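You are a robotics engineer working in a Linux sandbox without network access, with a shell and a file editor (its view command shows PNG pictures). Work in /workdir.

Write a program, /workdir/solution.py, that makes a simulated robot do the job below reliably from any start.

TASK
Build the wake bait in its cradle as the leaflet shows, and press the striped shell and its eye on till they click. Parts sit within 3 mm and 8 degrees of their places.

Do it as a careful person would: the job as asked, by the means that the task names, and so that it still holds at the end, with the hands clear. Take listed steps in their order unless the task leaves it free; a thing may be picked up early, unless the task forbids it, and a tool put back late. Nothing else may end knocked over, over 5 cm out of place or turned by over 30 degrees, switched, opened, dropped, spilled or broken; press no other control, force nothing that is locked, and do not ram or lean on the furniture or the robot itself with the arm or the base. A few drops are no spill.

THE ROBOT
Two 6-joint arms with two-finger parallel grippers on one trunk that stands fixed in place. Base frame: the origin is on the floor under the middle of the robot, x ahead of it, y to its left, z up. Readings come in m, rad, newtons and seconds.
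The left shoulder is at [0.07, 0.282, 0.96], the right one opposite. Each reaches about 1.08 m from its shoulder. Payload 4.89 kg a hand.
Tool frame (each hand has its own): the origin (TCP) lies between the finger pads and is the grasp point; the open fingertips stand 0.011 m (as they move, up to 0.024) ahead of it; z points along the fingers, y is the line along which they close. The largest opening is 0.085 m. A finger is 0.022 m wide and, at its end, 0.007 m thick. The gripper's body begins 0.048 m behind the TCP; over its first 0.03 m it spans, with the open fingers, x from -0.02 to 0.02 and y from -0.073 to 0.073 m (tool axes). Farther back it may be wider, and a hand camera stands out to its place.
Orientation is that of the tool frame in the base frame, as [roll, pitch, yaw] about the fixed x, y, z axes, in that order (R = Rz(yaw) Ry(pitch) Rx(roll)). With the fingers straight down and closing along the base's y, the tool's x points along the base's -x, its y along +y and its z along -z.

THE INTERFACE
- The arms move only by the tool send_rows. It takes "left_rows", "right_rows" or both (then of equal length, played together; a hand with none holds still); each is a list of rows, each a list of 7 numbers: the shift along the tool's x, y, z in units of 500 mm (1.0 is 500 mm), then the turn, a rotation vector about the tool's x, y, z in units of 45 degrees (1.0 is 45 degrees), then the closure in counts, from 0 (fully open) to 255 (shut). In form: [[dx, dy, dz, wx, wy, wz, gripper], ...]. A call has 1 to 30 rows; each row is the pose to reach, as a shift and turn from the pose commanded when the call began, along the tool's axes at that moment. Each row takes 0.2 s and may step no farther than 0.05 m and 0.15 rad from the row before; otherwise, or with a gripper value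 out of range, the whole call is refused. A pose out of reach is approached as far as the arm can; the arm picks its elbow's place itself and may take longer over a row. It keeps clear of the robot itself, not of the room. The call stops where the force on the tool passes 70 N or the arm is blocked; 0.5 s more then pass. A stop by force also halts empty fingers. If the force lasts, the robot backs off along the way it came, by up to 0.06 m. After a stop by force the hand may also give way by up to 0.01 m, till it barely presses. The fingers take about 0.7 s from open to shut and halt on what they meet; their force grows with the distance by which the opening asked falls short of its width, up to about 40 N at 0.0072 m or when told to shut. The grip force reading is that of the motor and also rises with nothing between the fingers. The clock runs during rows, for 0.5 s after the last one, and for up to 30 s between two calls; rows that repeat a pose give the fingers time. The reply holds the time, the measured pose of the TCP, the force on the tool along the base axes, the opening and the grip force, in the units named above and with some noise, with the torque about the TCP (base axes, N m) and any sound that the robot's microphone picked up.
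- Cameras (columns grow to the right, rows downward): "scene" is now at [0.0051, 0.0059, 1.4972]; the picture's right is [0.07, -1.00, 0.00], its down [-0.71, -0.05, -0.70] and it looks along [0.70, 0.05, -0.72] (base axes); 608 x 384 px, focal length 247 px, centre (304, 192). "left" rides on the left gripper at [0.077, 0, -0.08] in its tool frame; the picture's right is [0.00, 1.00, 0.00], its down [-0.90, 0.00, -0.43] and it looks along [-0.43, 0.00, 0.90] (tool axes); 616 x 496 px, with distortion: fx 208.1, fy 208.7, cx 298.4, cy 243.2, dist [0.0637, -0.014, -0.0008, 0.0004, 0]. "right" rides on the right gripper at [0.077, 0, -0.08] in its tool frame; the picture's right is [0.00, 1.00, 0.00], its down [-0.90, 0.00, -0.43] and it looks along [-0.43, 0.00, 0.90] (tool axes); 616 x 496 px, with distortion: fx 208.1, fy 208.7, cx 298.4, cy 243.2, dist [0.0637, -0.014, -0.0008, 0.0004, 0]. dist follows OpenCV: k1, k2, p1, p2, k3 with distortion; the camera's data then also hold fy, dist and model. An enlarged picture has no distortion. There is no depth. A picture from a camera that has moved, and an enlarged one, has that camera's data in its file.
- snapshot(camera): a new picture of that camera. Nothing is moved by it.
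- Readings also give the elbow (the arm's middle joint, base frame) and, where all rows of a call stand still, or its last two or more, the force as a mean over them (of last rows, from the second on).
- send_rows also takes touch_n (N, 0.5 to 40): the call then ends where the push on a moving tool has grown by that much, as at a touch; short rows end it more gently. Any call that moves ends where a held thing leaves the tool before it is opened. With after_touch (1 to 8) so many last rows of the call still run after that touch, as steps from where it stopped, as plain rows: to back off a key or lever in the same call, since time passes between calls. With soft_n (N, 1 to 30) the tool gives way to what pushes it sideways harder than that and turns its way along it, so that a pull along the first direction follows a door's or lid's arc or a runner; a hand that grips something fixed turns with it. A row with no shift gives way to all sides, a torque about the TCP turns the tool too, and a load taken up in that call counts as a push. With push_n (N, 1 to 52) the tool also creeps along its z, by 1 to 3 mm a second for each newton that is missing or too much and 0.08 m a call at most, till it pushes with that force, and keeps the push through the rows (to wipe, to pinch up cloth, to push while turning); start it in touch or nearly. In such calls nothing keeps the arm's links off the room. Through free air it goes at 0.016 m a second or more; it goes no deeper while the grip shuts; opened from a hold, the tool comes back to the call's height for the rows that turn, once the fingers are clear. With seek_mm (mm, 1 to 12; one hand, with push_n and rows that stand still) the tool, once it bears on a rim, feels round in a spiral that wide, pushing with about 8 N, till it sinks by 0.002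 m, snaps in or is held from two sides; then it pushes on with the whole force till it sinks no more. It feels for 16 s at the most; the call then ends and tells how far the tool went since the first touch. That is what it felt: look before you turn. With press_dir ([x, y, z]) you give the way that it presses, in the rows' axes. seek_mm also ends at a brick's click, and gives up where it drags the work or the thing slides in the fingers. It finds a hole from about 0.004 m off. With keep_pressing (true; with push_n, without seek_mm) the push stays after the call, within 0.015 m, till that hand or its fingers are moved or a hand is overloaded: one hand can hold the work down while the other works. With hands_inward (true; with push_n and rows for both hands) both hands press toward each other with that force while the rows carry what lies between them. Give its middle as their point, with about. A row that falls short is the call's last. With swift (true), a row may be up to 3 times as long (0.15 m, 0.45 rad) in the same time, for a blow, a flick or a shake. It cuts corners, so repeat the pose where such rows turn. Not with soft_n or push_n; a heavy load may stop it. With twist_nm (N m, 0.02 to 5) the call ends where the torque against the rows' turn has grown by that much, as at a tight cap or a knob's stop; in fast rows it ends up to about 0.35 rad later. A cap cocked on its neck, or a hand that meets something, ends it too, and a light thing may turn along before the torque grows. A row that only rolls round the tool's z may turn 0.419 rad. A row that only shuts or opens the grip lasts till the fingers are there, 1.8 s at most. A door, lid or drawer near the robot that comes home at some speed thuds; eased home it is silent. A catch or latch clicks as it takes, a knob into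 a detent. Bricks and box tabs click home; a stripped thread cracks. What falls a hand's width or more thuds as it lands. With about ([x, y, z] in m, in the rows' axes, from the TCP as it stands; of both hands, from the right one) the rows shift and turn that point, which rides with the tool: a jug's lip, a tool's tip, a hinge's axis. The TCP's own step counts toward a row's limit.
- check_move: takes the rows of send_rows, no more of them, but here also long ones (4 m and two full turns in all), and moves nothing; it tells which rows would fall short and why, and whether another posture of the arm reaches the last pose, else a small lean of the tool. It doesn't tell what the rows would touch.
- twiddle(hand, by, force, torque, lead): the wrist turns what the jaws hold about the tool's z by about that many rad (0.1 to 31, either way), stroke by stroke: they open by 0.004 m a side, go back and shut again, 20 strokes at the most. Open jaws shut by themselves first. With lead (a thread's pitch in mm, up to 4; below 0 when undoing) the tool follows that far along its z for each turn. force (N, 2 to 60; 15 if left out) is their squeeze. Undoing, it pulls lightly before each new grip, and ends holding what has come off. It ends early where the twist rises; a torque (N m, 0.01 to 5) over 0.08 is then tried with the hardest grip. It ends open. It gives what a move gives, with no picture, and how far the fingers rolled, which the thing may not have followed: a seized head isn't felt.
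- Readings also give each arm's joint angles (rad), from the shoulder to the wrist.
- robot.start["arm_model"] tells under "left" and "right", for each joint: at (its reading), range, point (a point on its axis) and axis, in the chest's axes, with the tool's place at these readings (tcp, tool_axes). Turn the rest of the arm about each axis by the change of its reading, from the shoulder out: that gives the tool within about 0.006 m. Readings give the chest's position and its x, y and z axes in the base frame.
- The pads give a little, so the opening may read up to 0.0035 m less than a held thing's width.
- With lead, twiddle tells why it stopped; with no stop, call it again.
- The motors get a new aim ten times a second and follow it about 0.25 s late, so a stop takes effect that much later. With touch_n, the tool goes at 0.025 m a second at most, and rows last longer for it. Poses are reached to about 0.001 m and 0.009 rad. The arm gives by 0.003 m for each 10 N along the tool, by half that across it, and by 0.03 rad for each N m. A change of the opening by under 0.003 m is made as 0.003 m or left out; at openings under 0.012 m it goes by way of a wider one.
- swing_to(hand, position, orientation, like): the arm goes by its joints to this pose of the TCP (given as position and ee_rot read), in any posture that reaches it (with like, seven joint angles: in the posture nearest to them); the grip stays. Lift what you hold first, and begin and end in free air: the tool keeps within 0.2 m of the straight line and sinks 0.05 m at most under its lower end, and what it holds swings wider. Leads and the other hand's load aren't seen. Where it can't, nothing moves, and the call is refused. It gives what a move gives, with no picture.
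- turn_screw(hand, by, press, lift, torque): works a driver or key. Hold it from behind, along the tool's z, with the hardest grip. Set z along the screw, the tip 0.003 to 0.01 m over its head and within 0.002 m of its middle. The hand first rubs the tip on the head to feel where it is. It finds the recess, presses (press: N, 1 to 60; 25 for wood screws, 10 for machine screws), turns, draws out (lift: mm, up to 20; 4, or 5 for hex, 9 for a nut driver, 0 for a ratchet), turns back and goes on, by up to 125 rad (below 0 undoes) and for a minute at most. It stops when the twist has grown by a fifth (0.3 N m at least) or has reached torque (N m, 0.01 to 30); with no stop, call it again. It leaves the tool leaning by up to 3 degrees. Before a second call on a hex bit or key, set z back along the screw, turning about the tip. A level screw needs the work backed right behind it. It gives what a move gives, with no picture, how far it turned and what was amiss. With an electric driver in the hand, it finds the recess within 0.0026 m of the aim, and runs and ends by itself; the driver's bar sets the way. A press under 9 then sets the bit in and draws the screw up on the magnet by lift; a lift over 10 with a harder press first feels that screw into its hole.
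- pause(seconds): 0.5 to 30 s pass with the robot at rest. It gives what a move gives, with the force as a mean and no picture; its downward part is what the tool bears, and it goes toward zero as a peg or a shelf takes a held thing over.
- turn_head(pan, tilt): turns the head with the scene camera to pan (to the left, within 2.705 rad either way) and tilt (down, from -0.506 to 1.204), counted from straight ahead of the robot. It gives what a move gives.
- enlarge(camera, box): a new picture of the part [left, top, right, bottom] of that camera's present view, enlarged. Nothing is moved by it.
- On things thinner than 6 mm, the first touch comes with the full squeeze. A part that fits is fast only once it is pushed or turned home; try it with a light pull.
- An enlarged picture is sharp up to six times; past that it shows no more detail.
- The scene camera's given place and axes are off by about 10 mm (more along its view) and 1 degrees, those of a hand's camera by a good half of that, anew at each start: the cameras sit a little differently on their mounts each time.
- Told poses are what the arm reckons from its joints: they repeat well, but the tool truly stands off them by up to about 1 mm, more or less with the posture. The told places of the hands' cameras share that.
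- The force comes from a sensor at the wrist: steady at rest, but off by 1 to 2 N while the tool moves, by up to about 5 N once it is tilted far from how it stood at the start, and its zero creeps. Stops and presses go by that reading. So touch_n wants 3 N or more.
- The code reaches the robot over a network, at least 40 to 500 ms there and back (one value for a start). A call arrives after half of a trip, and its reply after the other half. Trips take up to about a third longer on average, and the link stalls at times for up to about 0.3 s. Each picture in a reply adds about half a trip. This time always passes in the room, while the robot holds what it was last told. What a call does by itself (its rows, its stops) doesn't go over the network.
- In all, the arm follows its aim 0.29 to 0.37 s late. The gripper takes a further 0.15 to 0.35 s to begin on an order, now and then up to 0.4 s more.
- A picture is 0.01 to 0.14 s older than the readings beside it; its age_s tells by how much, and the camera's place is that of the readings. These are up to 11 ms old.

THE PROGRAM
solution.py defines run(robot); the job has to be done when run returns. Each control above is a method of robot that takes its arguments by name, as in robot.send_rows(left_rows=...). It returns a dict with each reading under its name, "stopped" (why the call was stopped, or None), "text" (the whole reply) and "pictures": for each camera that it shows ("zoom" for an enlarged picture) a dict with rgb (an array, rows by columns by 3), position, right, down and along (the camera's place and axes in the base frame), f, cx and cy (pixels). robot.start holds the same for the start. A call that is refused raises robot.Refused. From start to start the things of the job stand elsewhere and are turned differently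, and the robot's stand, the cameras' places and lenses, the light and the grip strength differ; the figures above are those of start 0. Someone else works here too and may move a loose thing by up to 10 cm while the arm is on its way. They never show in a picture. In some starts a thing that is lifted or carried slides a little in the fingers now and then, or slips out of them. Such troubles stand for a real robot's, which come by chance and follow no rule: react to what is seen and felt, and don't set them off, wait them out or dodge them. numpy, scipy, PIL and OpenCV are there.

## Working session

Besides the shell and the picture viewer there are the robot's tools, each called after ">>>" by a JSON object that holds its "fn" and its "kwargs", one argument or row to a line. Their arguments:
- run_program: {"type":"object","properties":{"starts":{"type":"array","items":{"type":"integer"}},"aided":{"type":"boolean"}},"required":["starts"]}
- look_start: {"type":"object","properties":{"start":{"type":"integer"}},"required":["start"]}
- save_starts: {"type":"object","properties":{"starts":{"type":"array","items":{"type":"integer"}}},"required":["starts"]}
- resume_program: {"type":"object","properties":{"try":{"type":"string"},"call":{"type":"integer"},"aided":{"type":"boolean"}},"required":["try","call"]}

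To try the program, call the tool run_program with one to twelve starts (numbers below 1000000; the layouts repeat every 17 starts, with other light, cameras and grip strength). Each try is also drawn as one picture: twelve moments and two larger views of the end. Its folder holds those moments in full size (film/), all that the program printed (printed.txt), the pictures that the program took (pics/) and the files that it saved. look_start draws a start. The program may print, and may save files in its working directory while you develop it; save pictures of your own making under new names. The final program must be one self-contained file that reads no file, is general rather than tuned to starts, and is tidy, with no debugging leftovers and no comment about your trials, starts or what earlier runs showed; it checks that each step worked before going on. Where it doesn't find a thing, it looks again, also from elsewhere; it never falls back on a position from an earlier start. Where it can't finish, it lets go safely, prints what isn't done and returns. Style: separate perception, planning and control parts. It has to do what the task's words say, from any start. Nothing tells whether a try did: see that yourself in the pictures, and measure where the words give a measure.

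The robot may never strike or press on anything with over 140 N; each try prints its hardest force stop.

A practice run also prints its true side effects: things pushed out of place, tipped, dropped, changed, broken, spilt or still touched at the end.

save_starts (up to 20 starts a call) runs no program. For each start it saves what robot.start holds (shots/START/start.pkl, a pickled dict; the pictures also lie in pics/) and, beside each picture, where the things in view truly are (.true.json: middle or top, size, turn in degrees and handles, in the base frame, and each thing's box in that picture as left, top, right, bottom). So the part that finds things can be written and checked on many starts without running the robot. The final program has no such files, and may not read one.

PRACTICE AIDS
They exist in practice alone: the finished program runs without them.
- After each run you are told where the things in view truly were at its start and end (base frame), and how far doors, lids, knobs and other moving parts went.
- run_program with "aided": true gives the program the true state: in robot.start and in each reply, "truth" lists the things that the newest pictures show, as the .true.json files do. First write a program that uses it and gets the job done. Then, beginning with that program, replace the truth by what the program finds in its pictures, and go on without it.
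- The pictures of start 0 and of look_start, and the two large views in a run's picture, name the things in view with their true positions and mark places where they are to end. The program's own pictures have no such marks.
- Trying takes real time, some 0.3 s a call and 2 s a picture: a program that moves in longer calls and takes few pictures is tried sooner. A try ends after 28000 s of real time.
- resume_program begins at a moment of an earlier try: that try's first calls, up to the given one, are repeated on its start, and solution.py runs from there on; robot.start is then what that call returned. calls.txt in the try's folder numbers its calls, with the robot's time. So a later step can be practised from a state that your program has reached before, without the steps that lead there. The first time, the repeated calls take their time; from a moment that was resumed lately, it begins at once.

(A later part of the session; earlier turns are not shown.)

>>> {"fn": "run_program", "kwargs": {
  "starts": [311,312,313,314,316,317],
  "aided": false
}}

```text
start 311: the program ran to its end; ended at 1060 s after 507 calls; force stops 0; side effects: none; picture: runs/042_start311/film.png
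truly, at the start (base frame, m): lure cradle middle [0.786, 0.075, 0.764], turned -90.0 degrees; pocketed lure shell middle [0.922, 0.238, 0.758], turned -101.0 degrees; ballast slug middle [0.833, 0.287, 0.758], turned -16.0 degrees; rattle ball middle [0.721, 0.255, 0.767], turned -90.0 degrees; ballast slug middle [0.703, 0.15, 0.758], turned -176.0 degrees; rattle ball middle [0.771, 0.255, 0.767], turned -90.0 degrees; ballast slug middle [0.684, 0.216, 0.758], turned -171.0 degrees; rattle ball middle [0.821, 0.255, 0.767], turned -90.0 degrees; hook hanger middle [0.761, -0.196, 0.758], turned 157.0 degrees; hook hanger middle [0.858, -0.087, 0.758], turned -25.0 degrees; hook hanger middle [0.821, -0.102, 0.766], turned -90.0 degrees; hook hanger middle [0.684, -0.178, 0.758], turned -166.0 degrees; diving lip middle [0.78, -0.17, 0.768], turned -90.0 degrees; striped lure shell middle [0.941, -0.035, 0.758], turned -92.0 degrees; lure eye middle [0.726, -0.128, 0.756], turned 3.0 degrees; teal t-shirt middle [0.826, 0.514, 0.779], its own corners (two of the hem, then the upper outer ends) [[0.821, 0.433, 0.746], [0.803, 0.509, 0.745], [0.924, 0.53, 0.745], [0.753, 0.453, 0.747]], the middle of its top edge [0.879, 0.605, 0.746], 17% lying open
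truly, at the end (base frame, m): lure cradle middle [0.786, 0.075, 0.764], turned -90.0 degrees; pocketed lure shell middle [0.786, 0.075, 0.774], turned -89.0 degrees; ballast slug middle [0.778, 0.049, 0.782], turned 160.0 degrees; rattle ball middle [0.795, 0.11, 0.783], turned 159.0 degrees; ballast slug middle [0.777, 0.097, 0.782], turned -104.0 degrees; rattle ball middle [0.796, 0.086, 0.783], turned 72.0 degrees; ballast slug middle [0.777, 0.073, 0.782], turned 73.0 degrees; rattle ball middle [0.796, 0.062, 0.783], turned -14.0 degrees; hook hanger middle [0.771, 0.023, 0.782], turned -178.0 degrees; hook hanger middle [0.784, 0.165, 0.782], turned 90.0 degrees; hook hanger middle [0.787, -0.015, 0.782], turned -90.0 degrees; hook hanger middle [0.765, 0.12, 0.782], turned -178.0 degrees; diving lip middle [0.753, 0.138, 0.782], turned -90.0 degrees; striped lure shell middle [0.786, 0.075, 0.791], turned -89.0 degrees; lure eye middle [0.791, 0.139, 0.801], turned -86.0 degrees
The wake bait is built; the striped shell and the eye have clicked.

start 312: the program ran to its end; ended at 1231 s after 608 calls; force stops 0; side effects: none; picture: runs/042_start312/film.png
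truly, at the start (base frame, m): lure cradle middle [0.786, 0.025, 0.764], turned -90.0 degrees; pocketed lure shell middle [0.941, 0.155, 0.758], turned -88.0 degrees; ballast slug middle [0.993, 0.237, 0.758], turned 21.0 degrees; rattle ball middle [0.721, 0.205, 0.767], turned -90.0 degrees; ballast slug middle [0.883, 0.291, 0.758], turned -94.0 degrees; rattle ball middle [0.771, 0.205, 0.767], turned -90.0 degrees; ballast slug middle [0.707, 0.293, 0.758], turned 164.0 degrees; rattle ball middle [0.821, 0.205, 0.767], turned -90.0 degrees; hook hanger middle [0.683, -0.036, 0.758], turned 75.0 degrees; hook hanger middle [0.8, -0.136, 0.766], turned 73.0 degrees; hook hanger middle [0.922, -0.252, 0.758], turned -29.0 degrees; diving lip middle [0.78, -0.22, 0.768], turned -90.0 degrees; striped lure shell middle [0.941, -0.085, 0.758], turned -92.0 degrees; lure eye middle [0.734, -0.245, 0.756], turned 171.0 degrees; teal t-shirt middle [0.826, 0.464, 0.779], its own corners (two of the hem, then the upper outer ends) [[0.821, 0.383, 0.746], [0.803, 0.459, 0.745], [0.924, 0.48, 0.745], [0.753, 0.403, 0.747]], the middle of its top edge [0.879, 0.555, 0.746], 17% lying open; folded teal t-shirt middle [0.832, -0.402, 0.792], turned -90.0 degrees
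truly, at the end (base frame, m): lure cradle middle [0.786, 0.025, 0.764], turned -90.0 degrees; pocketed lure shell middle [0.787, 0.026, 0.774], turned -89.0 degrees; ballast slug middle [0.778, 0.0, 0.782], turned 146.0 degrees; rattle ball middle [0.796, 0.013, 0.783], turned -11.0 degrees; ballast slug middle [0.778, 0.048, 0.782], turned -43.0 degrees; rattle ball middle [0.795, 0.061, 0.783], turned 180.0 degrees; ballast slug middle [0.778, 0.024, 0.782], turned -6.0 degrees; rattle ball middle [0.796, 0.037, 0.783], turned 170.0 degrees; hook hanger middle [0.765, 0.072, 0.782], turned -180.0 degrees; hook hanger middle [0.784, 0.116, 0.782], turned 91.0 degrees; hook hanger middle [0.788, -0.064, 0.782], turned -88.0 degrees; hook hanger middle [0.771, -0.026, 0.782], turned -180.0 degrees; diving lip middle [0.755, 0.089, 0.782], turned -91.0 degrees; striped lure shell middle [0.786, 0.026, 0.791], turned -89.0 degrees; lure eye middle [0.792, 0.09, 0.801], turned -91.0 degrees
Setback: the slug is not where it was.
The wake bait is built; the striped shell and the eye have clicked.

start 313: the program ran to its end; ended at 930 s after 477 calls; force stops 0; side effects: none; picture: runs/042_start313/film.png
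truly, at the start (base frame, m): lure cradle middle [0.736, 0.025, 0.764], turned -90.0 degrees; pocketed lure shell middle [0.898, 0.13, 0.758], turned 82.0 degrees; ballast slug middle [0.603, 0.297, 0.745], turned -90.0 degrees; rattle ball middle [0.671, 0.205, 0.767], turned -90.0 degrees; ballast slug middle [0.635, 0.122, 0.758], turned -96.0 degrees; rattle ball middle [0.721, 0.205, 0.767], turned -90.0 degrees; ballast slug middle [0.847, 0.311, 0.749], turned -93.0 degrees; rattle ball middle [0.771, 0.205, 0.767], turned -90.0 degrees; hook hanger middle [0.606, -0.038, 0.745], turned -75.0 degrees; hook hanger middle [0.824, -0.057, 0.758], turned -117.0 degrees; hook hanger middle [0.961, -0.149, 0.758], turned 2.0 degrees; hook hanger middle [0.843, -0.203, 0.758], turned -166.0 degrees; diving lip middle [0.73, -0.22, 0.768], turned -90.0 degrees; striped lure shell middle [0.891, -0.085, 0.758], turned -92.0 degrees; lure eye middle [0.753, -0.174, 0.756], turned -171.0 degrees; folded teal t-shirt middle [0.782, -0.402, 0.792], turned -90.0 degrees
truly, at the end (base frame, m): lure cradle middle [0.736, 0.025, 0.764], turned -90.0 degrees; pocketed lure shell middle [0.737, 0.024, 0.774], turned -89.0 degrees; ballast slug middle [0.729, -0.002, 0.782], turned 147.0 degrees; rattle ball middle [0.747, 0.058, 0.782], turned -127.0 degrees; ballast slug middle [0.728, 0.046, 0.782], turned -18.0 degrees; rattle ball middle [0.747, 0.034, 0.782], turned 13.0 degrees; ballast slug middle [0.728, 0.022, 0.782], turned -112.0 degrees; rattle ball middle [0.748, 0.01, 0.782], turned 44.0 degrees; hook hanger middle [0.738, -0.066, 0.782], turned -88.0 degrees; hook hanger middle [0.721, -0.028, 0.782], turned 179.0 degrees; hook hanger middle [0.736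, 0.114, 0.782], turned 92.0 degrees; hook hanger middle [0.715, 0.07, 0.782], turned -180.0 degrees; diving lip middle [0.705, 0.088, 0.782], turned -92.0 degrees; striped lure shell middle [0.737, 0.024, 0.791], turned -89.0 degrees; lure eye middle [0.743, 0.088, 0.801], turned 57.0 degrees
The wake bait is built; the striped shell and the eye have clicked.

start 314: the program ran to its end; ended at 1263 s after 568 calls; force stops 0; side effects: none; picture: runs/042_start314/film.png
truly, at the start (base frame, m): lure cradle middle [0.786, 0.125, 0.764], turned -90.0 degrees; pocketed lure shell middle [0.941, 0.255, 0.758], turned -88.0 degrees; ballast slug middle [0.8, 0.422, 0.745], turned -178.0 degrees; rattle ball middle [0.721, 0.305, 0.767], turned -90.0 degrees; ballast slug middle [1.012, 0.324, 0.758], turned 45.0 degrees; rattle ball middle [0.771, 0.305, 0.767], turned -90.0 degrees; ballast slug middle [0.838, 0.425, 0.745], turned 176.0 degrees; rattle ball middle [0.821, 0.305, 0.767], turned -90.0 degrees; hook hanger middle [0.909, -0.141, 0.758], turned -22.0 degrees; hook hanger middle [0.789, -0.034, 0.761], turned 155.0 degrees; hook hanger middle [0.994, -0.026, 0.758], turned 100.0 degrees; hook hanger middle [0.684, -0.068, 0.758], turned 47.0 degrees; diving lip middle [0.78, -0.12, 0.768], turned -90.0 degrees; striped lure shell middle [0.941, 0.015, 0.758], turned -92.0 degrees; lure eye middle [0.785, -0.094, 0.756], turned -143.0 degrees; folded teal t-shirt middle [0.832, -0.302, 0.792], turned -90.0 degrees
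truly, at the end (base frame, m): lure cradle middle [0.786, 0.125, 0.764], turned -90.0 degrees; pocketed lure shell middle [0.786, 0.125, 0.774], turned -89.0 degrees; ballast slug middle [0.778, 0.099, 0.782], turned 51.0 degrees; rattle ball middle [0.796, 0.111, 0.783], turned 49.0 degrees; ballast slug middle [0.777, 0.147, 0.782], turned 161.0 degrees; rattle ball middle [0.795, 0.16, 0.783], turned 61.0 degrees; ballast slug middle [0.778, 0.123, 0.782], turned -56.0 degrees; rattle ball middle [0.796, 0.135, 0.783], turned -125.0 degrees; hook hanger middle [0.784, 0.215, 0.782], turned 91.0 degrees; hook hanger middle [0.787, 0.035, 0.782], turned -90.0 degrees; hook hanger middle [0.765, 0.171, 0.782], turned -178.0 degrees; diving lip middle [0.754, 0.188, 0.782], turned -90.0 degrees; striped lure shell middle [0.786, 0.125, 0.791], turned -89.0 degrees; lure eye middle [0.791, 0.189, 0.801], turned -37.0 degrees
The wake bait is built; the striped shell and the eye have clicked.

start 316: the program ran to its end; ended at 1103 s after 552 calls; force stops 0; side effects: none; picture: runs/042_start316/film.png
truly, at the start (base frame, m): lure cradle middle [0.736, 0.075, 0.764], turned -90.0 degrees; pocketed lure shell middle [0.891, 0.205, 0.758], turned -88.0 degrees; ballast slug middle [0.667, 0.216, 0.758], turned 163.0 degrees; rattle ball middle [0.671, 0.255, 0.767], turned -90.0 degrees; ballast slug middle [0.818, 0.305, 0.758], turned -3.0 degrees; rattle ball middle [0.721, 0.255, 0.767], turned -90.0 degrees; ballast slug middle [0.901, 0.322, 0.758], turned 161.0 degrees; rattle ball middle [0.771, 0.255, 0.767], turned -90.0 degrees; hook hanger middle [0.858, -0.171, 0.758], turned -89.0 degrees; hook hanger middle [0.83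, 0.002, 0.758], turned -90.0 degrees; hook hanger middle [0.951, 0.128, 0.758], turned 105.0 degrees; hook hanger middle [0.624, -0.077, 0.758], turned 135.0 degrees; diving lip middle [0.73, -0.17, 0.768], turned -90.0 degrees; striped lure shell middle [0.891, -0.035, 0.758], turned -92.0 degrees; lure eye middle [0.667, -0.122, 0.756], turned -139.0 degrees; teal t-shirt middle [0.776, 0.514, 0.779], its own corners (two of the hem, then the upper outer ends) [[0.771, 0.433, 0.746], [0.753, 0.509, 0.745], [0.874, 0.53, 0.745], [0.703, 0.453, 0.747]], the middle of its top edge [0.829, 0.605, 0.746], 17% lying open
truly, at the end (base frame, m): lure cradle middle [0.736, 0.075, 0.764], turned -90.0 degrees; pocketed lure shell middle [0.736, 0.074, 0.774], turned -88.0 degrees; ballast slug middle [0.727, 0.072, 0.782], turned -41.0 degrees; rattle ball middle [0.744, 0.109, 0.783], turned -66.0 degrees; ballast slug middle [0.726, 0.096, 0.782], turned 161.0 degrees; rattle ball middle [0.746, 0.061, 0.783], turned 137.0 degrees; ballast slug middle [0.728, 0.048, 0.782], turned 9.0 degrees; rattle ball middle [0.745, 0.085, 0.783], turned -167.0 degrees; hook hanger middle [0.721, 0.022, 0.782], turned 179.0 degrees; hook hanger middle [0.714, 0.12, 0.782], turned -178.0 degrees; hook hanger middle [0.733, 0.164, 0.782], turned 93.0 degrees; hook hanger middle [0.737, -0.015, 0.782], turned -89.0 degrees; diving lip middle [0.703, 0.137, 0.782], turned -91.0 degrees; striped lure shell middle [0.735, 0.074, 0.791], turned -89.0 degrees; lure eye middle [0.741, 0.138, 0.801], turned 23.0 degrees
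Setback: a part slipped out of the left hand.
The wake bait is built; the striped shell and the eye have clicked.

start 317: the program ran to its end; ended at 1334 s after 690 calls; force stops 0; side effects: none; picture: runs/042_start317/film.png
truly, at the start (base frame, m): lure cradle middle [0.736, 0.075, 0.764], turned -90.0 degrees; pocketed lure shell middle [0.891, 0.205, 0.758], turned -88.0 degrees; ballast slug middle [0.88, 0.346, 0.758], turned 169.0 degrees; rattle ball middle [0.671, 0.255, 0.767], turned -90.0 degrees; ballast slug middle [0.638, 0.309, 0.758], turned -116.0 degrees; rattle ball middle [0.721, 0.255, 0.767], turned -90.0 degrees; ballast slug middle [0.631, 0.103, 0.758], turned 113.0 degrees; rattle ball middle [0.771, 0.255, 0.767], turned -90.0 degrees; hook hanger middle [0.719, -0.117, 0.758], turned 65.0 degrees; hook hanger middle [0.965, 0.016, 0.758], turned -63.0 degrees; hook hanger middle [0.829, 0.089, 0.758], turned -90.0 degrees; hook hanger middle [0.839, -0.222, 0.745], turned -8.0 degrees; diving lip middle [0.73, -0.17, 0.768], turned -90.0 degrees; striped lure shell middle [0.891, -0.035, 0.758], turned -92.0 degrees; lure eye middle [0.702, -0.2, 0.756], turned 58.0 degrees; teal t-shirt middle [0.776, 0.514, 0.779], its own corners (two of the hem, then the upper outer ends) [[0.771, 0.433, 0.746], [0.753, 0.509, 0.745], [0.874, 0.53, 0.745], [0.703, 0.453, 0.747]], the middle of its top edge [0.829, 0.605, 0.746], 17% lying open
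truly, at the end (base frame, m): lure cradle middle [0.736, 0.075, 0.764], turned -90.0 degrees; pocketed lure shell middle [0.736, 0.075, 0.774], turned -89.0 degrees; ballast slug middle [0.727, 0.097, 0.782], turned 176.0 degrees; rattle ball middle [0.745, 0.11, 0.783], turned 153.0 degrees; ballast slug middle [0.728, 0.049, 0.782], turned -47.0 degrees; rattle ball middle [0.746, 0.062, 0.783], turned 40.0 degrees; ballast slug middle [0.727, 0.073, 0.782], turned -7.0 degrees; rattle ball middle [0.746, 0.086, 0.783], turned 142.0 degrees; hook hanger middle [0.734, 0.165, 0.782], turned 92.0 degrees; hook hanger middle [0.714, 0.121, 0.782], turned -178.0 degrees; hook hanger middle [0.721, 0.023, 0.782], turned -179.0 degrees; diving lip middle [0.704, 0.138, 0.782], turned -89.0 degrees; striped lure shell middle [0.736, 0.075, 0.791], turned -89.0 degrees; lure eye middle [0.741, 0.139, 0.801], turned 80.0 degrees
Setback: there is no slug to be seen.
The wake bait is built; the striped shell and the eye have clicked.
```

```bash
cd /workdir && md5sum solution.py dev/solution_042.py && ls runs | tail -8 && for s in 311 312 313 314 316 317; do echo "== $s"; cat runs/042_start$s/printed.txt; done; grep -n -i "slip\|left the\|thud\|leaves" runs/042_start316/calls.txt | head
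```

```text
3da79a9984804c7c51b9e3f18e7e3c26  solution.py
3da79a9984804c7c51b9e3f18e7e3c26  dev/solution_042.py
041_start310
041_start315
042_start311
042_start312
042_start313
042_start314
042_start316
042_start317
== 311
The wake bait is built; the striped shell and the eye have clicked.
== 312
Setback: the slug is not where it was.
The wake bait is built; the striped shell and the eye have clicked.
== 313
The wake bait is built; the striped shell and the eye have clicked.
== 314
The wake bait is built; the striped shell and the eye have clicked.
== 316
Setback: a part slipped out of the left hand.
The wake bait is built; the striped shell and the eye have clicked.
== 317
Setback: there is no slug to be seen.
The wake bait is built; the striped shell and the eye have clicked.
```

View /workdir/runs/042_start316/film.png

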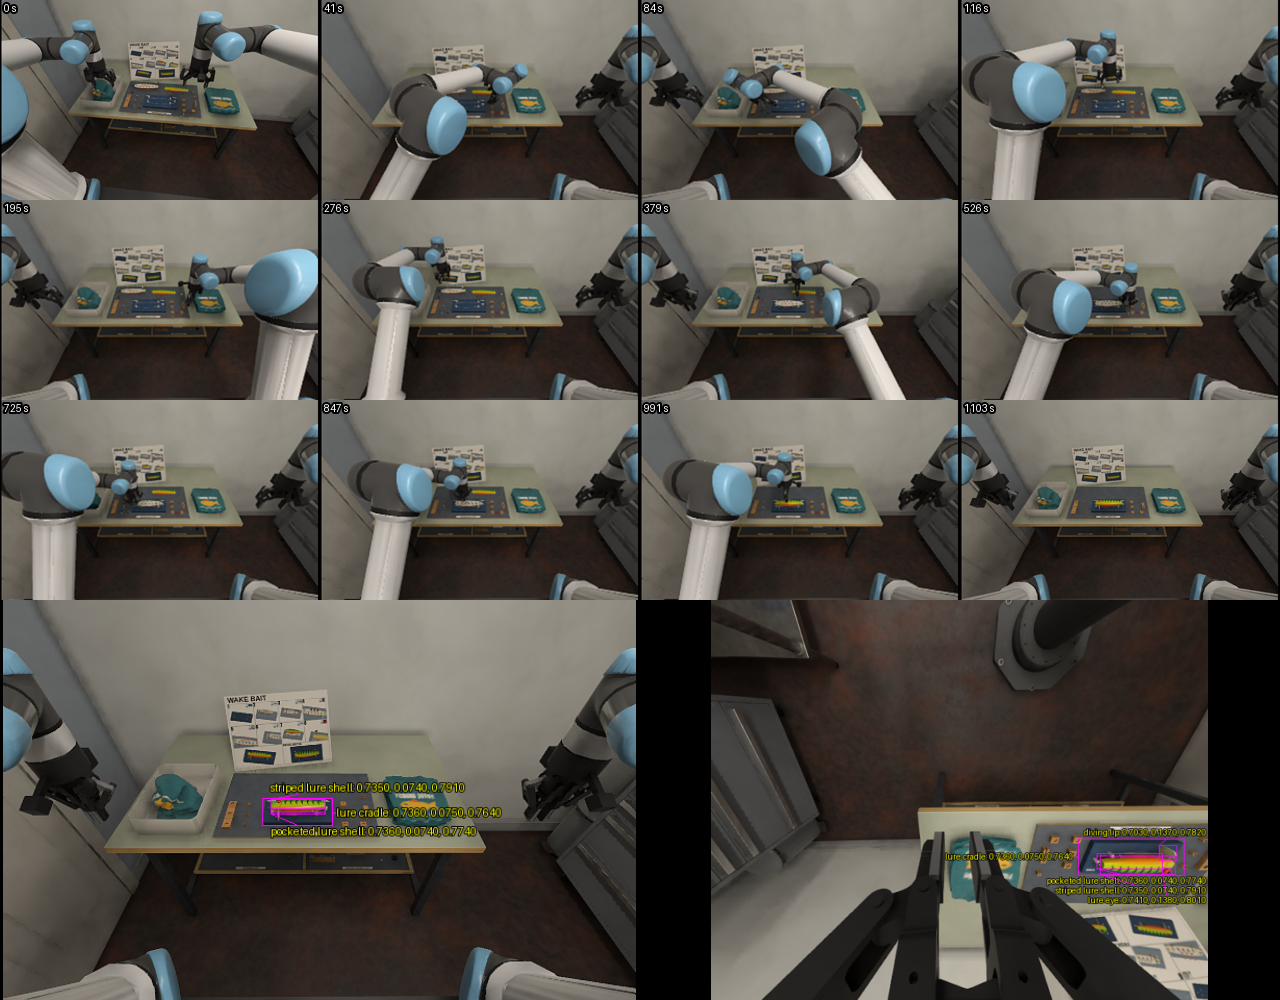

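>>> {"fn": "run_program", "kwargs": {
  "starts": [318,319,320,321,322,324],
  "aided": false
}}

```text
start 318: the program ran to its end; ended at 1287 s after 681 calls; force stops 0; side effects: none; picture: runs/043_start318/film.png
truly, at the start (base frame, m): lure cradle middle [0.736, 0.125, 0.764], turned -90.0 degrees; pocketed lure shell middle [0.858, 0.261, 0.758], turned -96.0 degrees; ballast slug middle [0.875, 0.412, 0.749], turned 3.0 degrees; rattle ball middle [0.671, 0.305, 0.767], turned -90.0 degrees; ballast slug middle [0.65, 0.218, 0.758], turned 33.0 degrees; rattle ball middle [0.721, 0.305, 0.767], turned -90.0 degrees; ballast slug middle [0.619, 0.39, 0.749], turned 99.0 degrees; rattle ball middle [0.771, 0.305, 0.767], turned -90.0 degrees; hook hanger middle [0.623, -0.022, 0.758], turned -146.0 degrees; hook hanger middle [0.958, 0.057, 0.758], turned -12.0 degrees; hook hanger middle [0.947, -0.008, 0.758], turned 22.0 degrees; hook hanger middle [0.619, -0.12, 0.758], turned -149.0 degrees; diving lip middle [0.73, -0.12, 0.768], turned -90.0 degrees; striped lure shell middle [0.869, 0.045, 0.758], turned 102.0 degrees; lure eye middle [0.872, -0.147, 0.756], turned -3.0 degrees; folded teal t-shirt middle [0.782, -0.302, 0.792], turned -90.0 degrees
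truly, at the end (base frame, m): lure cradle middle [0.736, 0.125, 0.764], turned -90.0 degrees; pocketed lure shell middle [0.736, 0.124, 0.774], turned -89.0 degrees; ballast slug middle [0.728, 0.098, 0.782], turned -161.0 degrees; rattle ball middle [0.745, 0.159, 0.783], turned 126.0 degrees; ballast slug middle [0.728, 0.122, 0.782], turned -33.0 degrees; rattle ball middle [0.746, 0.135, 0.783], turned 46.0 degrees; ballast slug middle [0.728, 0.146, 0.782], turned 4.0 degrees; rattle ball middle [0.746, 0.111, 0.783], turned -179.0 degrees; hook hanger middle [0.721, 0.072, 0.782], turned -179.0 degrees; hook hanger middle [0.715, 0.17, 0.782], turned -179.0 degrees; hook hanger middle [0.734, 0.214, 0.782], turned 92.0 degrees; hook hanger middle [0.738, 0.034, 0.782], turned -90.0 degrees; diving lip middle [0.705, 0.187, 0.782], turned -91.0 degrees; striped lure shell middle [0.736, 0.124, 0.791], turned -89.0 degrees; lure eye middle [0.742, 0.188, 0.801], turned -81.0 degrees
Setback: the eye is not where it was.
Setback: a part slipped out of the right hand.
The wake bait is built; the striped shell and the eye have clicked.

start 319: the program ran to its end; ended at 1172 s after 529 calls; force stops 0; side effects: none; picture: runs/043_start319/film.png
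truly, at the start (base frame, m): lure cradle middle [0.736, 0.025, 0.764], turned -90.0 degrees; pocketed lure shell middle [0.887, 0.206, 0.758], turned 97.0 degrees; ballast slug middle [0.632, 0.01, 0.758], turned -45.0 degrees; rattle ball middle [0.671, 0.205, 0.767], turned -90.0 degrees; ballast slug middle [0.64, 0.158, 0.758], turned -153.0 degrees; rattle ball middle [0.721, 0.205, 0.767], turned -90.0 degrees; ballast slug middle [0.827, 0.242, 0.758], turned -40.0 degrees; rattle ball middle [0.771, 0.205, 0.767], turned -90.0 degrees; hook hanger middle [0.753, -0.165, 0.758], turned -110.0 degrees; hook hanger middle [0.721, -0.152, 0.766], turned -90.0 degrees; hook hanger middle [0.816, -0.052, 0.758], turned -92.0 degrees; hook hanger middle [0.892, -0.212, 0.758], turned 95.0 degrees; diving lip middle [0.73, -0.22, 0.768], turned -90.0 degrees; striped lure shell middle [0.916, -0.062, 0.758], turned -75.0 degrees; lure eye middle [0.871, -0.28, 0.747], turned 151.0 degrees; teal t-shirt middle [0.776, 0.464, 0.779], its own corners (two of the hem, then the upper outer ends) [[0.771, 0.383, 0.746], [0.753, 0.459, 0.745], [0.874, 0.48, 0.745], [0.703, 0.403, 0.747]], the middle of its top edge [0.829, 0.555, 0.746], 17% lying open
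truly, at the end (base frame, m): lure cradle middle [0.736, 0.025, 0.764], turned -90.0 degrees; pocketed lure shell middle [0.736, 0.025, 0.774], turned -89.0 degrees; ballast slug middle [0.728, -0.001, 0.782], turned -98.0 degrees; rattle ball middle [0.745, 0.059, 0.783], turned 164.0 degrees; ballast slug middle [0.727, 0.046, 0.782], turned 24.0 degrees; rattle ball middle [0.746, 0.035, 0.783], turned -121.0 degrees; ballast slug middle [0.727, 0.023, 0.782], turned 159.0 degrees; rattle ball middle [0.746, 0.011, 0.783], turned -158.0 degrees; hook hanger middle [0.737, -0.066, 0.782], turned -89.0 degrees; hook hanger middle [0.721, -0.028, 0.782], turned -179.0 degrees; hook hanger middle [0.734, 0.114, 0.782], turned 92.0 degrees; hook hanger middle [0.715, 0.07, 0.782], turned -179.0 degrees; diving lip middle [0.704, 0.088, 0.782], turned -91.0 degrees; striped lure shell middle [0.736, 0.025, 0.791], turned -89.0 degrees; lure eye middle [0.742, 0.089, 0.801], turned -175.0 degrees
The wake bait is built; the striped shell and the eye have clicked.

start 320: the program ran to its end; ended at 1045 s after 501 calls; force stops 0; side effects: none; picture: runs/043_start320/film.png
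truly, at the start (base frame, m): lure cradle middle [0.707, 0.022, 0.764], turned 93.0 degrees; pocketed lure shell middle [0.891, 0.155, 0.758], turned -88.0 degrees; ballast slug middle [0.608, 0.269, 0.745], turned 86.0 degrees; rattle ball middle [0.671, 0.205, 0.767], turned -90.0 degrees; ballast slug middle [0.638, 0.171, 0.758], turned 8.0 degrees; rattle ball middle [0.721, 0.205, 0.767], turned -90.0 degrees; ballast slug middle [0.861, 0.313, 0.749], turned 64.0 degrees; rattle ball middle [0.771, 0.205, 0.767], turned -90.0 degrees; hook hanger middle [0.871, -0.192, 0.758], turned 23.0 degrees; hook hanger middle [0.867, -0.077, 0.758], turned 94.0 degrees; hook hanger middle [0.833, -0.208, 0.758], turned -90.0 degrees; diving lip middle [0.73, -0.22, 0.768], turned -90.0 degrees; striped lure shell middle [0.938, -0.111, 0.758], turned -93.0 degrees; lure eye middle [0.761, -0.246, 0.756], turned 111.0 degrees; teal t-shirt middle [0.776, 0.464, 0.779], its own corners (two of the hem, then the upper outer ends) [[0.771, 0.383, 0.746], [0.753, 0.459, 0.745], [0.874, 0.48, 0.745], [0.703, 0.403, 0.747]], the middle of its top edge [0.829, 0.555, 0.746], 17% lying open; wake bait kit board middle [0.796, 0.025, 0.752], turned -90.0 degrees
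truly, at the end (base frame, m): lure cradle middle [0.707, 0.022, 0.764], turned 93.0 degrees; pocketed lure shell middle [0.708, 0.022, 0.774], turned 93.0 degrees; ballast slug middle [0.716, 0.048, 0.782], turned -166.0 degrees; rattle ball middle [0.698, 0.036, 0.783], turned 180.0 degrees; ballast slug middle [0.719, 0.0, 0.782], turned -88.0 degrees; rattle ball middle [0.701, -0.012, 0.783], turned -2.0 degrees; ballast slug middle [0.717, 0.024, 0.782], turned -123.0 degrees; rattle ball middle [0.699, 0.011, 0.783], turned 149.0 degrees; hook hanger middle [0.722, 0.075, 0.782], turned 3.0 degrees; hook hanger middle [0.714, -0.068, 0.782], turned -86.0 degrees; hook hanger middle [0.732, -0.023, 0.782], turned 2.0 degrees; diving lip middle [0.743, -0.039, 0.782], turned 94.0 degrees; striped lure shell middle [0.709, 0.022, 0.791], turned 93.0 degrees; lure eye middle [0.706, -0.043, 0.801], turned 39.0 degrees
Setback: the hanger is not where it was.
The wake bait is built; the striped shell and the eye have clicked.

start 321: the program ran to its end; ended at 951 s after 478 calls; force stops 0; side effects: none; picture: runs/043_start321/film.png
truly, at the start (base frame, m): lure cradle middle [0.736, 0.048, 0.764], turned -76.0 degrees; pocketed lure shell middle [0.921, 0.131, 0.758], turned -69.0 degrees; ballast slug middle [0.799, 0.216, 0.758], turned -54.0 degrees; rattle ball middle [0.671, 0.205, 0.767], turned -90.0 degrees; ballast slug middle [0.808, 0.287, 0.758], turned -84.0 degrees; rattle ball middle [0.721, 0.205, 0.767], turned -90.0 degrees; ballast slug middle [0.828, 0.253, 0.758], turned 169.0 degrees; rattle ball middle [0.771, 0.205, 0.767], turned -90.0 degrees; hook hanger middle [0.604, -0.187, 0.745], turned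 109.0 degrees; hook hanger middle [0.749, -0.112, 0.758], turned -150.0 degrees; hook hanger middle [0.943, -0.147, 0.758], turned -106.0 degrees; hook hanger middle [0.628, -0.229, 0.752], turned 10.0 degrees; diving lip middle [0.73, -0.22, 0.768], turned -90.0 degrees; striped lure shell middle [0.891, -0.085, 0.758], turned -92.0 degrees; lure eye middle [0.707, -0.188, 0.756], turned -47.0 degrees; folded teal t-shirt middle [0.782, -0.402, 0.792], turned -90.0 degrees
truly, at the end (base frame, m): lure cradle middle [0.736, 0.048, 0.764], turned -76.0 degrees; pocketed lure shell middle [0.736, 0.05, 0.774], turned -75.0 degrees; ballast slug middle [0.728, 0.045, 0.782], turned 48.0 degrees; rattle ball middle [0.736, 0.086, 0.783], turned -90.0 degrees; ballast slug middle [0.722, 0.069, 0.782], turned 163.0 degrees; rattle ball middle [0.749, 0.039, 0.783], turned -129.0 degrees; ballast slug middle [0.734, 0.023, 0.782], turned -171.0 degrees; rattle ball middle [0.742, 0.063, 0.783], turned 24.0 degrees; hook hanger middle [0.758, -0.037, 0.782], turned -77.0 degrees; hook hanger middle [0.713, 0.137, 0.782], turned 104.0 degrees; hook hanger middle [0.704, 0.089, 0.782], turned -165.0 degrees; hook hanger middle [0.733, -0.005, 0.782], turned -164.0 degrees; diving lip middle [0.69, 0.104, 0.782], turned -76.0 degrees; striped lure shell middle [0.735, 0.05, 0.791], turned -76.0 degrees; lure eye middle [0.726, 0.113, 0.801], turned 72.0 degrees
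The wake bait is built; the striped shell and the eye have clicked.

start 322: the program ran to its end; ended at 1661 s after 704 calls; force stops 0; side effects: none; picture: runs/043_start322/film.png
truly, at the start (base frame, m): lure cradle middle [0.836, 0.025, 0.764], turned -90.0 degrees; pocketed lure shell middle [0.991, 0.155, 0.758], turned -88.0 degrees; ballast slug middle [0.753, 0.237, 0.758], turned -172.0 degrees; rattle ball middle [0.771, 0.205, 0.767], turned -90.0 degrees; ballast slug middle [0.756, 0.08, 0.758], turned 141.0 degrees; rattle ball middle [0.821, 0.205, 0.767], turned -90.0 degrees; ballast slug middle [0.753, -0.001, 0.758], turned -65.0 degrees; rattle ball middle [0.871, 0.205, 0.767], turned -90.0 degrees; hook hanger middle [0.945, -0.221, 0.758], turned -27.0 degrees; hook hanger middle [0.934, -0.099, 0.758], turned -125.0 degrees; hook hanger middle [0.8, -0.122, 0.758], turned 36.0 degrees; hook hanger middle [0.894, -0.222, 0.762], turned 39.0 degrees; diving lip middle [0.83, -0.22, 0.768], turned -90.0 degrees; striped lure shell middle [1.033, -0.142, 0.758], turned 83.0 degrees; lure eye middle [0.855, -0.183, 0.756], turned -50.0 degrees; folded teal t-shirt middle [0.882, -0.402, 0.792], turned -90.0 degrees
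truly, at the end (base frame, m): lure cradle middle [0.836, 0.025, 0.764], turned -90.0 degrees; pocketed lure shell middle [0.836, 0.026, 0.774], turned -90.0 degrees; ballast slug middle [0.827, 0.048, 0.782], turned 31.0 degrees; rattle ball middle [0.846, 0.06, 0.783], turned -17.0 degrees; ballast slug middle [0.827, -0.001, 0.782], turned 35.0 degrees; rattle ball middle [0.846, 0.035, 0.783], turned -115.0 degrees; ballast slug middle [0.827, 0.024, 0.782], turned -1.0 degrees; rattle ball middle [0.846, 0.012, 0.783], turned 87.0 degrees; hook hanger middle [0.835, 0.115, 0.782], turned 92.0 degrees; hook hanger middle [0.815, 0.071, 0.782], turned 180.0 degrees; hook hanger middle [0.836, -0.064, 0.782], turned -91.0 degrees; hook hanger middle [0.82, -0.026, 0.782], turned 180.0 degrees; diving lip middle [0.805, 0.089, 0.782], turned -90.0 degrees; striped lure shell middle [1.033, -0.142, 0.758], turned 83.0 degrees; lure eye middle [0.855, -0.183, 0.756], turned -50.0 degrees
Setback: a part slipped out of the left hand.
Setback: a part slipped out of the left hand.
Setback: no hand gets at the striped shell.
Setback: no hand gets at the striped shell.
Setback: no hand gets at the striped shell.
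Setback: no hand gets at the striped shell.
Setback: no hand gets at the striped shell.
Setback: no hand gets at the striped shell.
Stopped: the striped shell failed too often.
Not done: striped shell, eye.

start 324: the program ran to its end; ended at 1114 s after 499 calls; force stops 0; side effects: none; picture: runs/043_start324/film.png
truly, at the start (base frame, m): lure cradle middle [0.736, 0.025, 0.764], turned -90.0 degrees; pocketed lure shell middle [0.891, 0.155, 0.758], turned -88.0 degrees; ballast slug middle [0.682, 0.314, 0.749], turned 82.0 degrees; rattle ball middle [0.671, 0.205, 0.767], turned -90.0 degrees; ballast slug middle [0.645, -0.021, 0.758], turned 158.0 degrees; rattle ball middle [0.721, 0.205, 0.767], turned -90.0 degrees; ballast slug middle [0.669, 0.239, 0.758], turned -146.0 degrees; rattle ball middle [0.771, 0.205, 0.767], turned -90.0 degrees; hook hanger middle [0.885, -0.222, 0.758], turned 86.0 degrees; hook hanger middle [0.819, -0.038, 0.758], turned 95.0 degrees; hook hanger middle [0.832, 0.052, 0.758], turned 130.0 degrees; hook hanger middle [0.635, -0.213, 0.758], turned 25.0 degrees; diving lip middle [0.73, -0.22, 0.768], turned -90.0 degrees; striped lure shell middle [0.891, -0.085, 0.758], turned -92.0 degrees; lure eye middle [0.778, -0.183, 0.756], turned 37.0 degrees; folded teal t-shirt middle [0.782, -0.402, 0.792], turned -90.0 degrees
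truly, at the end (base frame, m): lure cradle middle [0.736, 0.025, 0.764], turned -90.0 degrees; pocketed lure shell middle [0.736, 0.025, 0.774], turned -89.0 degrees; ballast slug middle [0.727, 0.022, 0.782], turned 114.0 degrees; rattle ball middle [0.745, 0.058, 0.783], turned -118.0 degrees; ballast slug middle [0.727, -0.002, 0.782], turned -118.0 degrees; rattle ball middle [0.746, 0.035, 0.783], turned 23.0 degrees; ballast slug middle [0.727, 0.046, 0.782], turned -171.0 degrees; rattle ball middle [0.746, 0.011, 0.783], turned -72.0 degrees; hook hanger middle [0.738, -0.065, 0.782], turned -87.0 degrees; hook hanger middle [0.734, 0.115, 0.782], turned 91.0 degrees; hook hanger middle [0.714, 0.07, 0.782], turned -180.0 degrees; hook hanger middle [0.721, -0.027, 0.782], turned -180.0 degrees; diving lip middle [0.704, 0.088, 0.782], turned -90.0 degrees; striped lure shell middle [0.736, 0.025, 0.791], turned -89.0 degrees; lure eye middle [0.741, 0.089, 0.801], turned -134.0 degrees
The wake bait is built; the striped shell and the eye have clicked.
```

```bash
cd /workdir && python3 dev/endview.py dev/end.png 043_start320,0.708,0.022,93 2>&1 | tail -3; ls runs | grep -E "start(16|33|322)$"; ls shots | tr '\n' ' '; cat dev/endview.py | head -40
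```

```text
024_start16
031_start16
032_start33
043_start322
0 1 10 11 12 13 14 15 16 2 200 201 202 203 204 205 206 207 208 209 210 211 212 213 214 215 216 217 218 219 220 221 222 223 224 225 226 227 228 229 230 231 232 233 234 235 236 237 238 239 240 241 242 243 244 245 246 247 248 249 250 251 252 253 254 255 256 257 258 259 3 4 5 6 7 8 9 """montage: for each run the last pictures that show the whole lure (x y heading given per run)"""
import sys,glob,json,numpy as np,cv2
from PIL import Image
rows=[]
for spec in sys.argv[2:]:
    run,x,y,h=spec.split(','); x,y,h=float(x),float(y),np.radians(float(h))
    R=np.array([[np.cos(h),-np.sin(h),0],[np.sin(h),np.cos(h),0],[0,0,1]])
    tiles=[]
    for f in sorted(glob.glob(f'runs/{run}/pics/*_zoom.json'),key=lambda f:int(f.split('/')[-1].split('_')[0])):
        c=json.load(open(f)); A=np.array([c['right'],c['down'],c['along']]); o=np.array(c['position'])
        im=np.array(Image.open(f[:-5]+'.png').convert('RGB'))
        gx,gy=np.meshgrid(np.arange(-0.125,0.125,0.0004),np.arange(0.045,-0.06,-0.0004))
        P=np.stack([gx,gy,0*gx],-1)@R.T+[x,y,0.782]
        L=(P-o)@A.T; u=c['f']*L[...,0]/L[...,2]+c['cx']; v=c['f']*L[...,1]/L[...,2]+c['cy']
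        ins=((u>0)&(u<im.shape[1])&(v>0)&(v<im.shape[0])&(L[...,2]>0)).mean()
        if ins>0.7 and 0.15<np.linalg.norm(o-[x,y,0.782])<0.235 :
            t=cv2.remap(im,u.astype('f4'),v.astype('f4'),cv2.INTER_LINEAR)
            cv2.putText(t,run+' '+f.split('/')[-1][:3],(4,16),0,0.5,(255,255,0),1); tiles.append(t)
    tiles=tiles[-4:]
    tiles=[tiles[0],tiles[1]] if len(tiles)>1 else tiles*2
    rows.append(np.hstack(tiles))
Image.fromarray(np.vstack(rows)).save(sys.argv[1])
```

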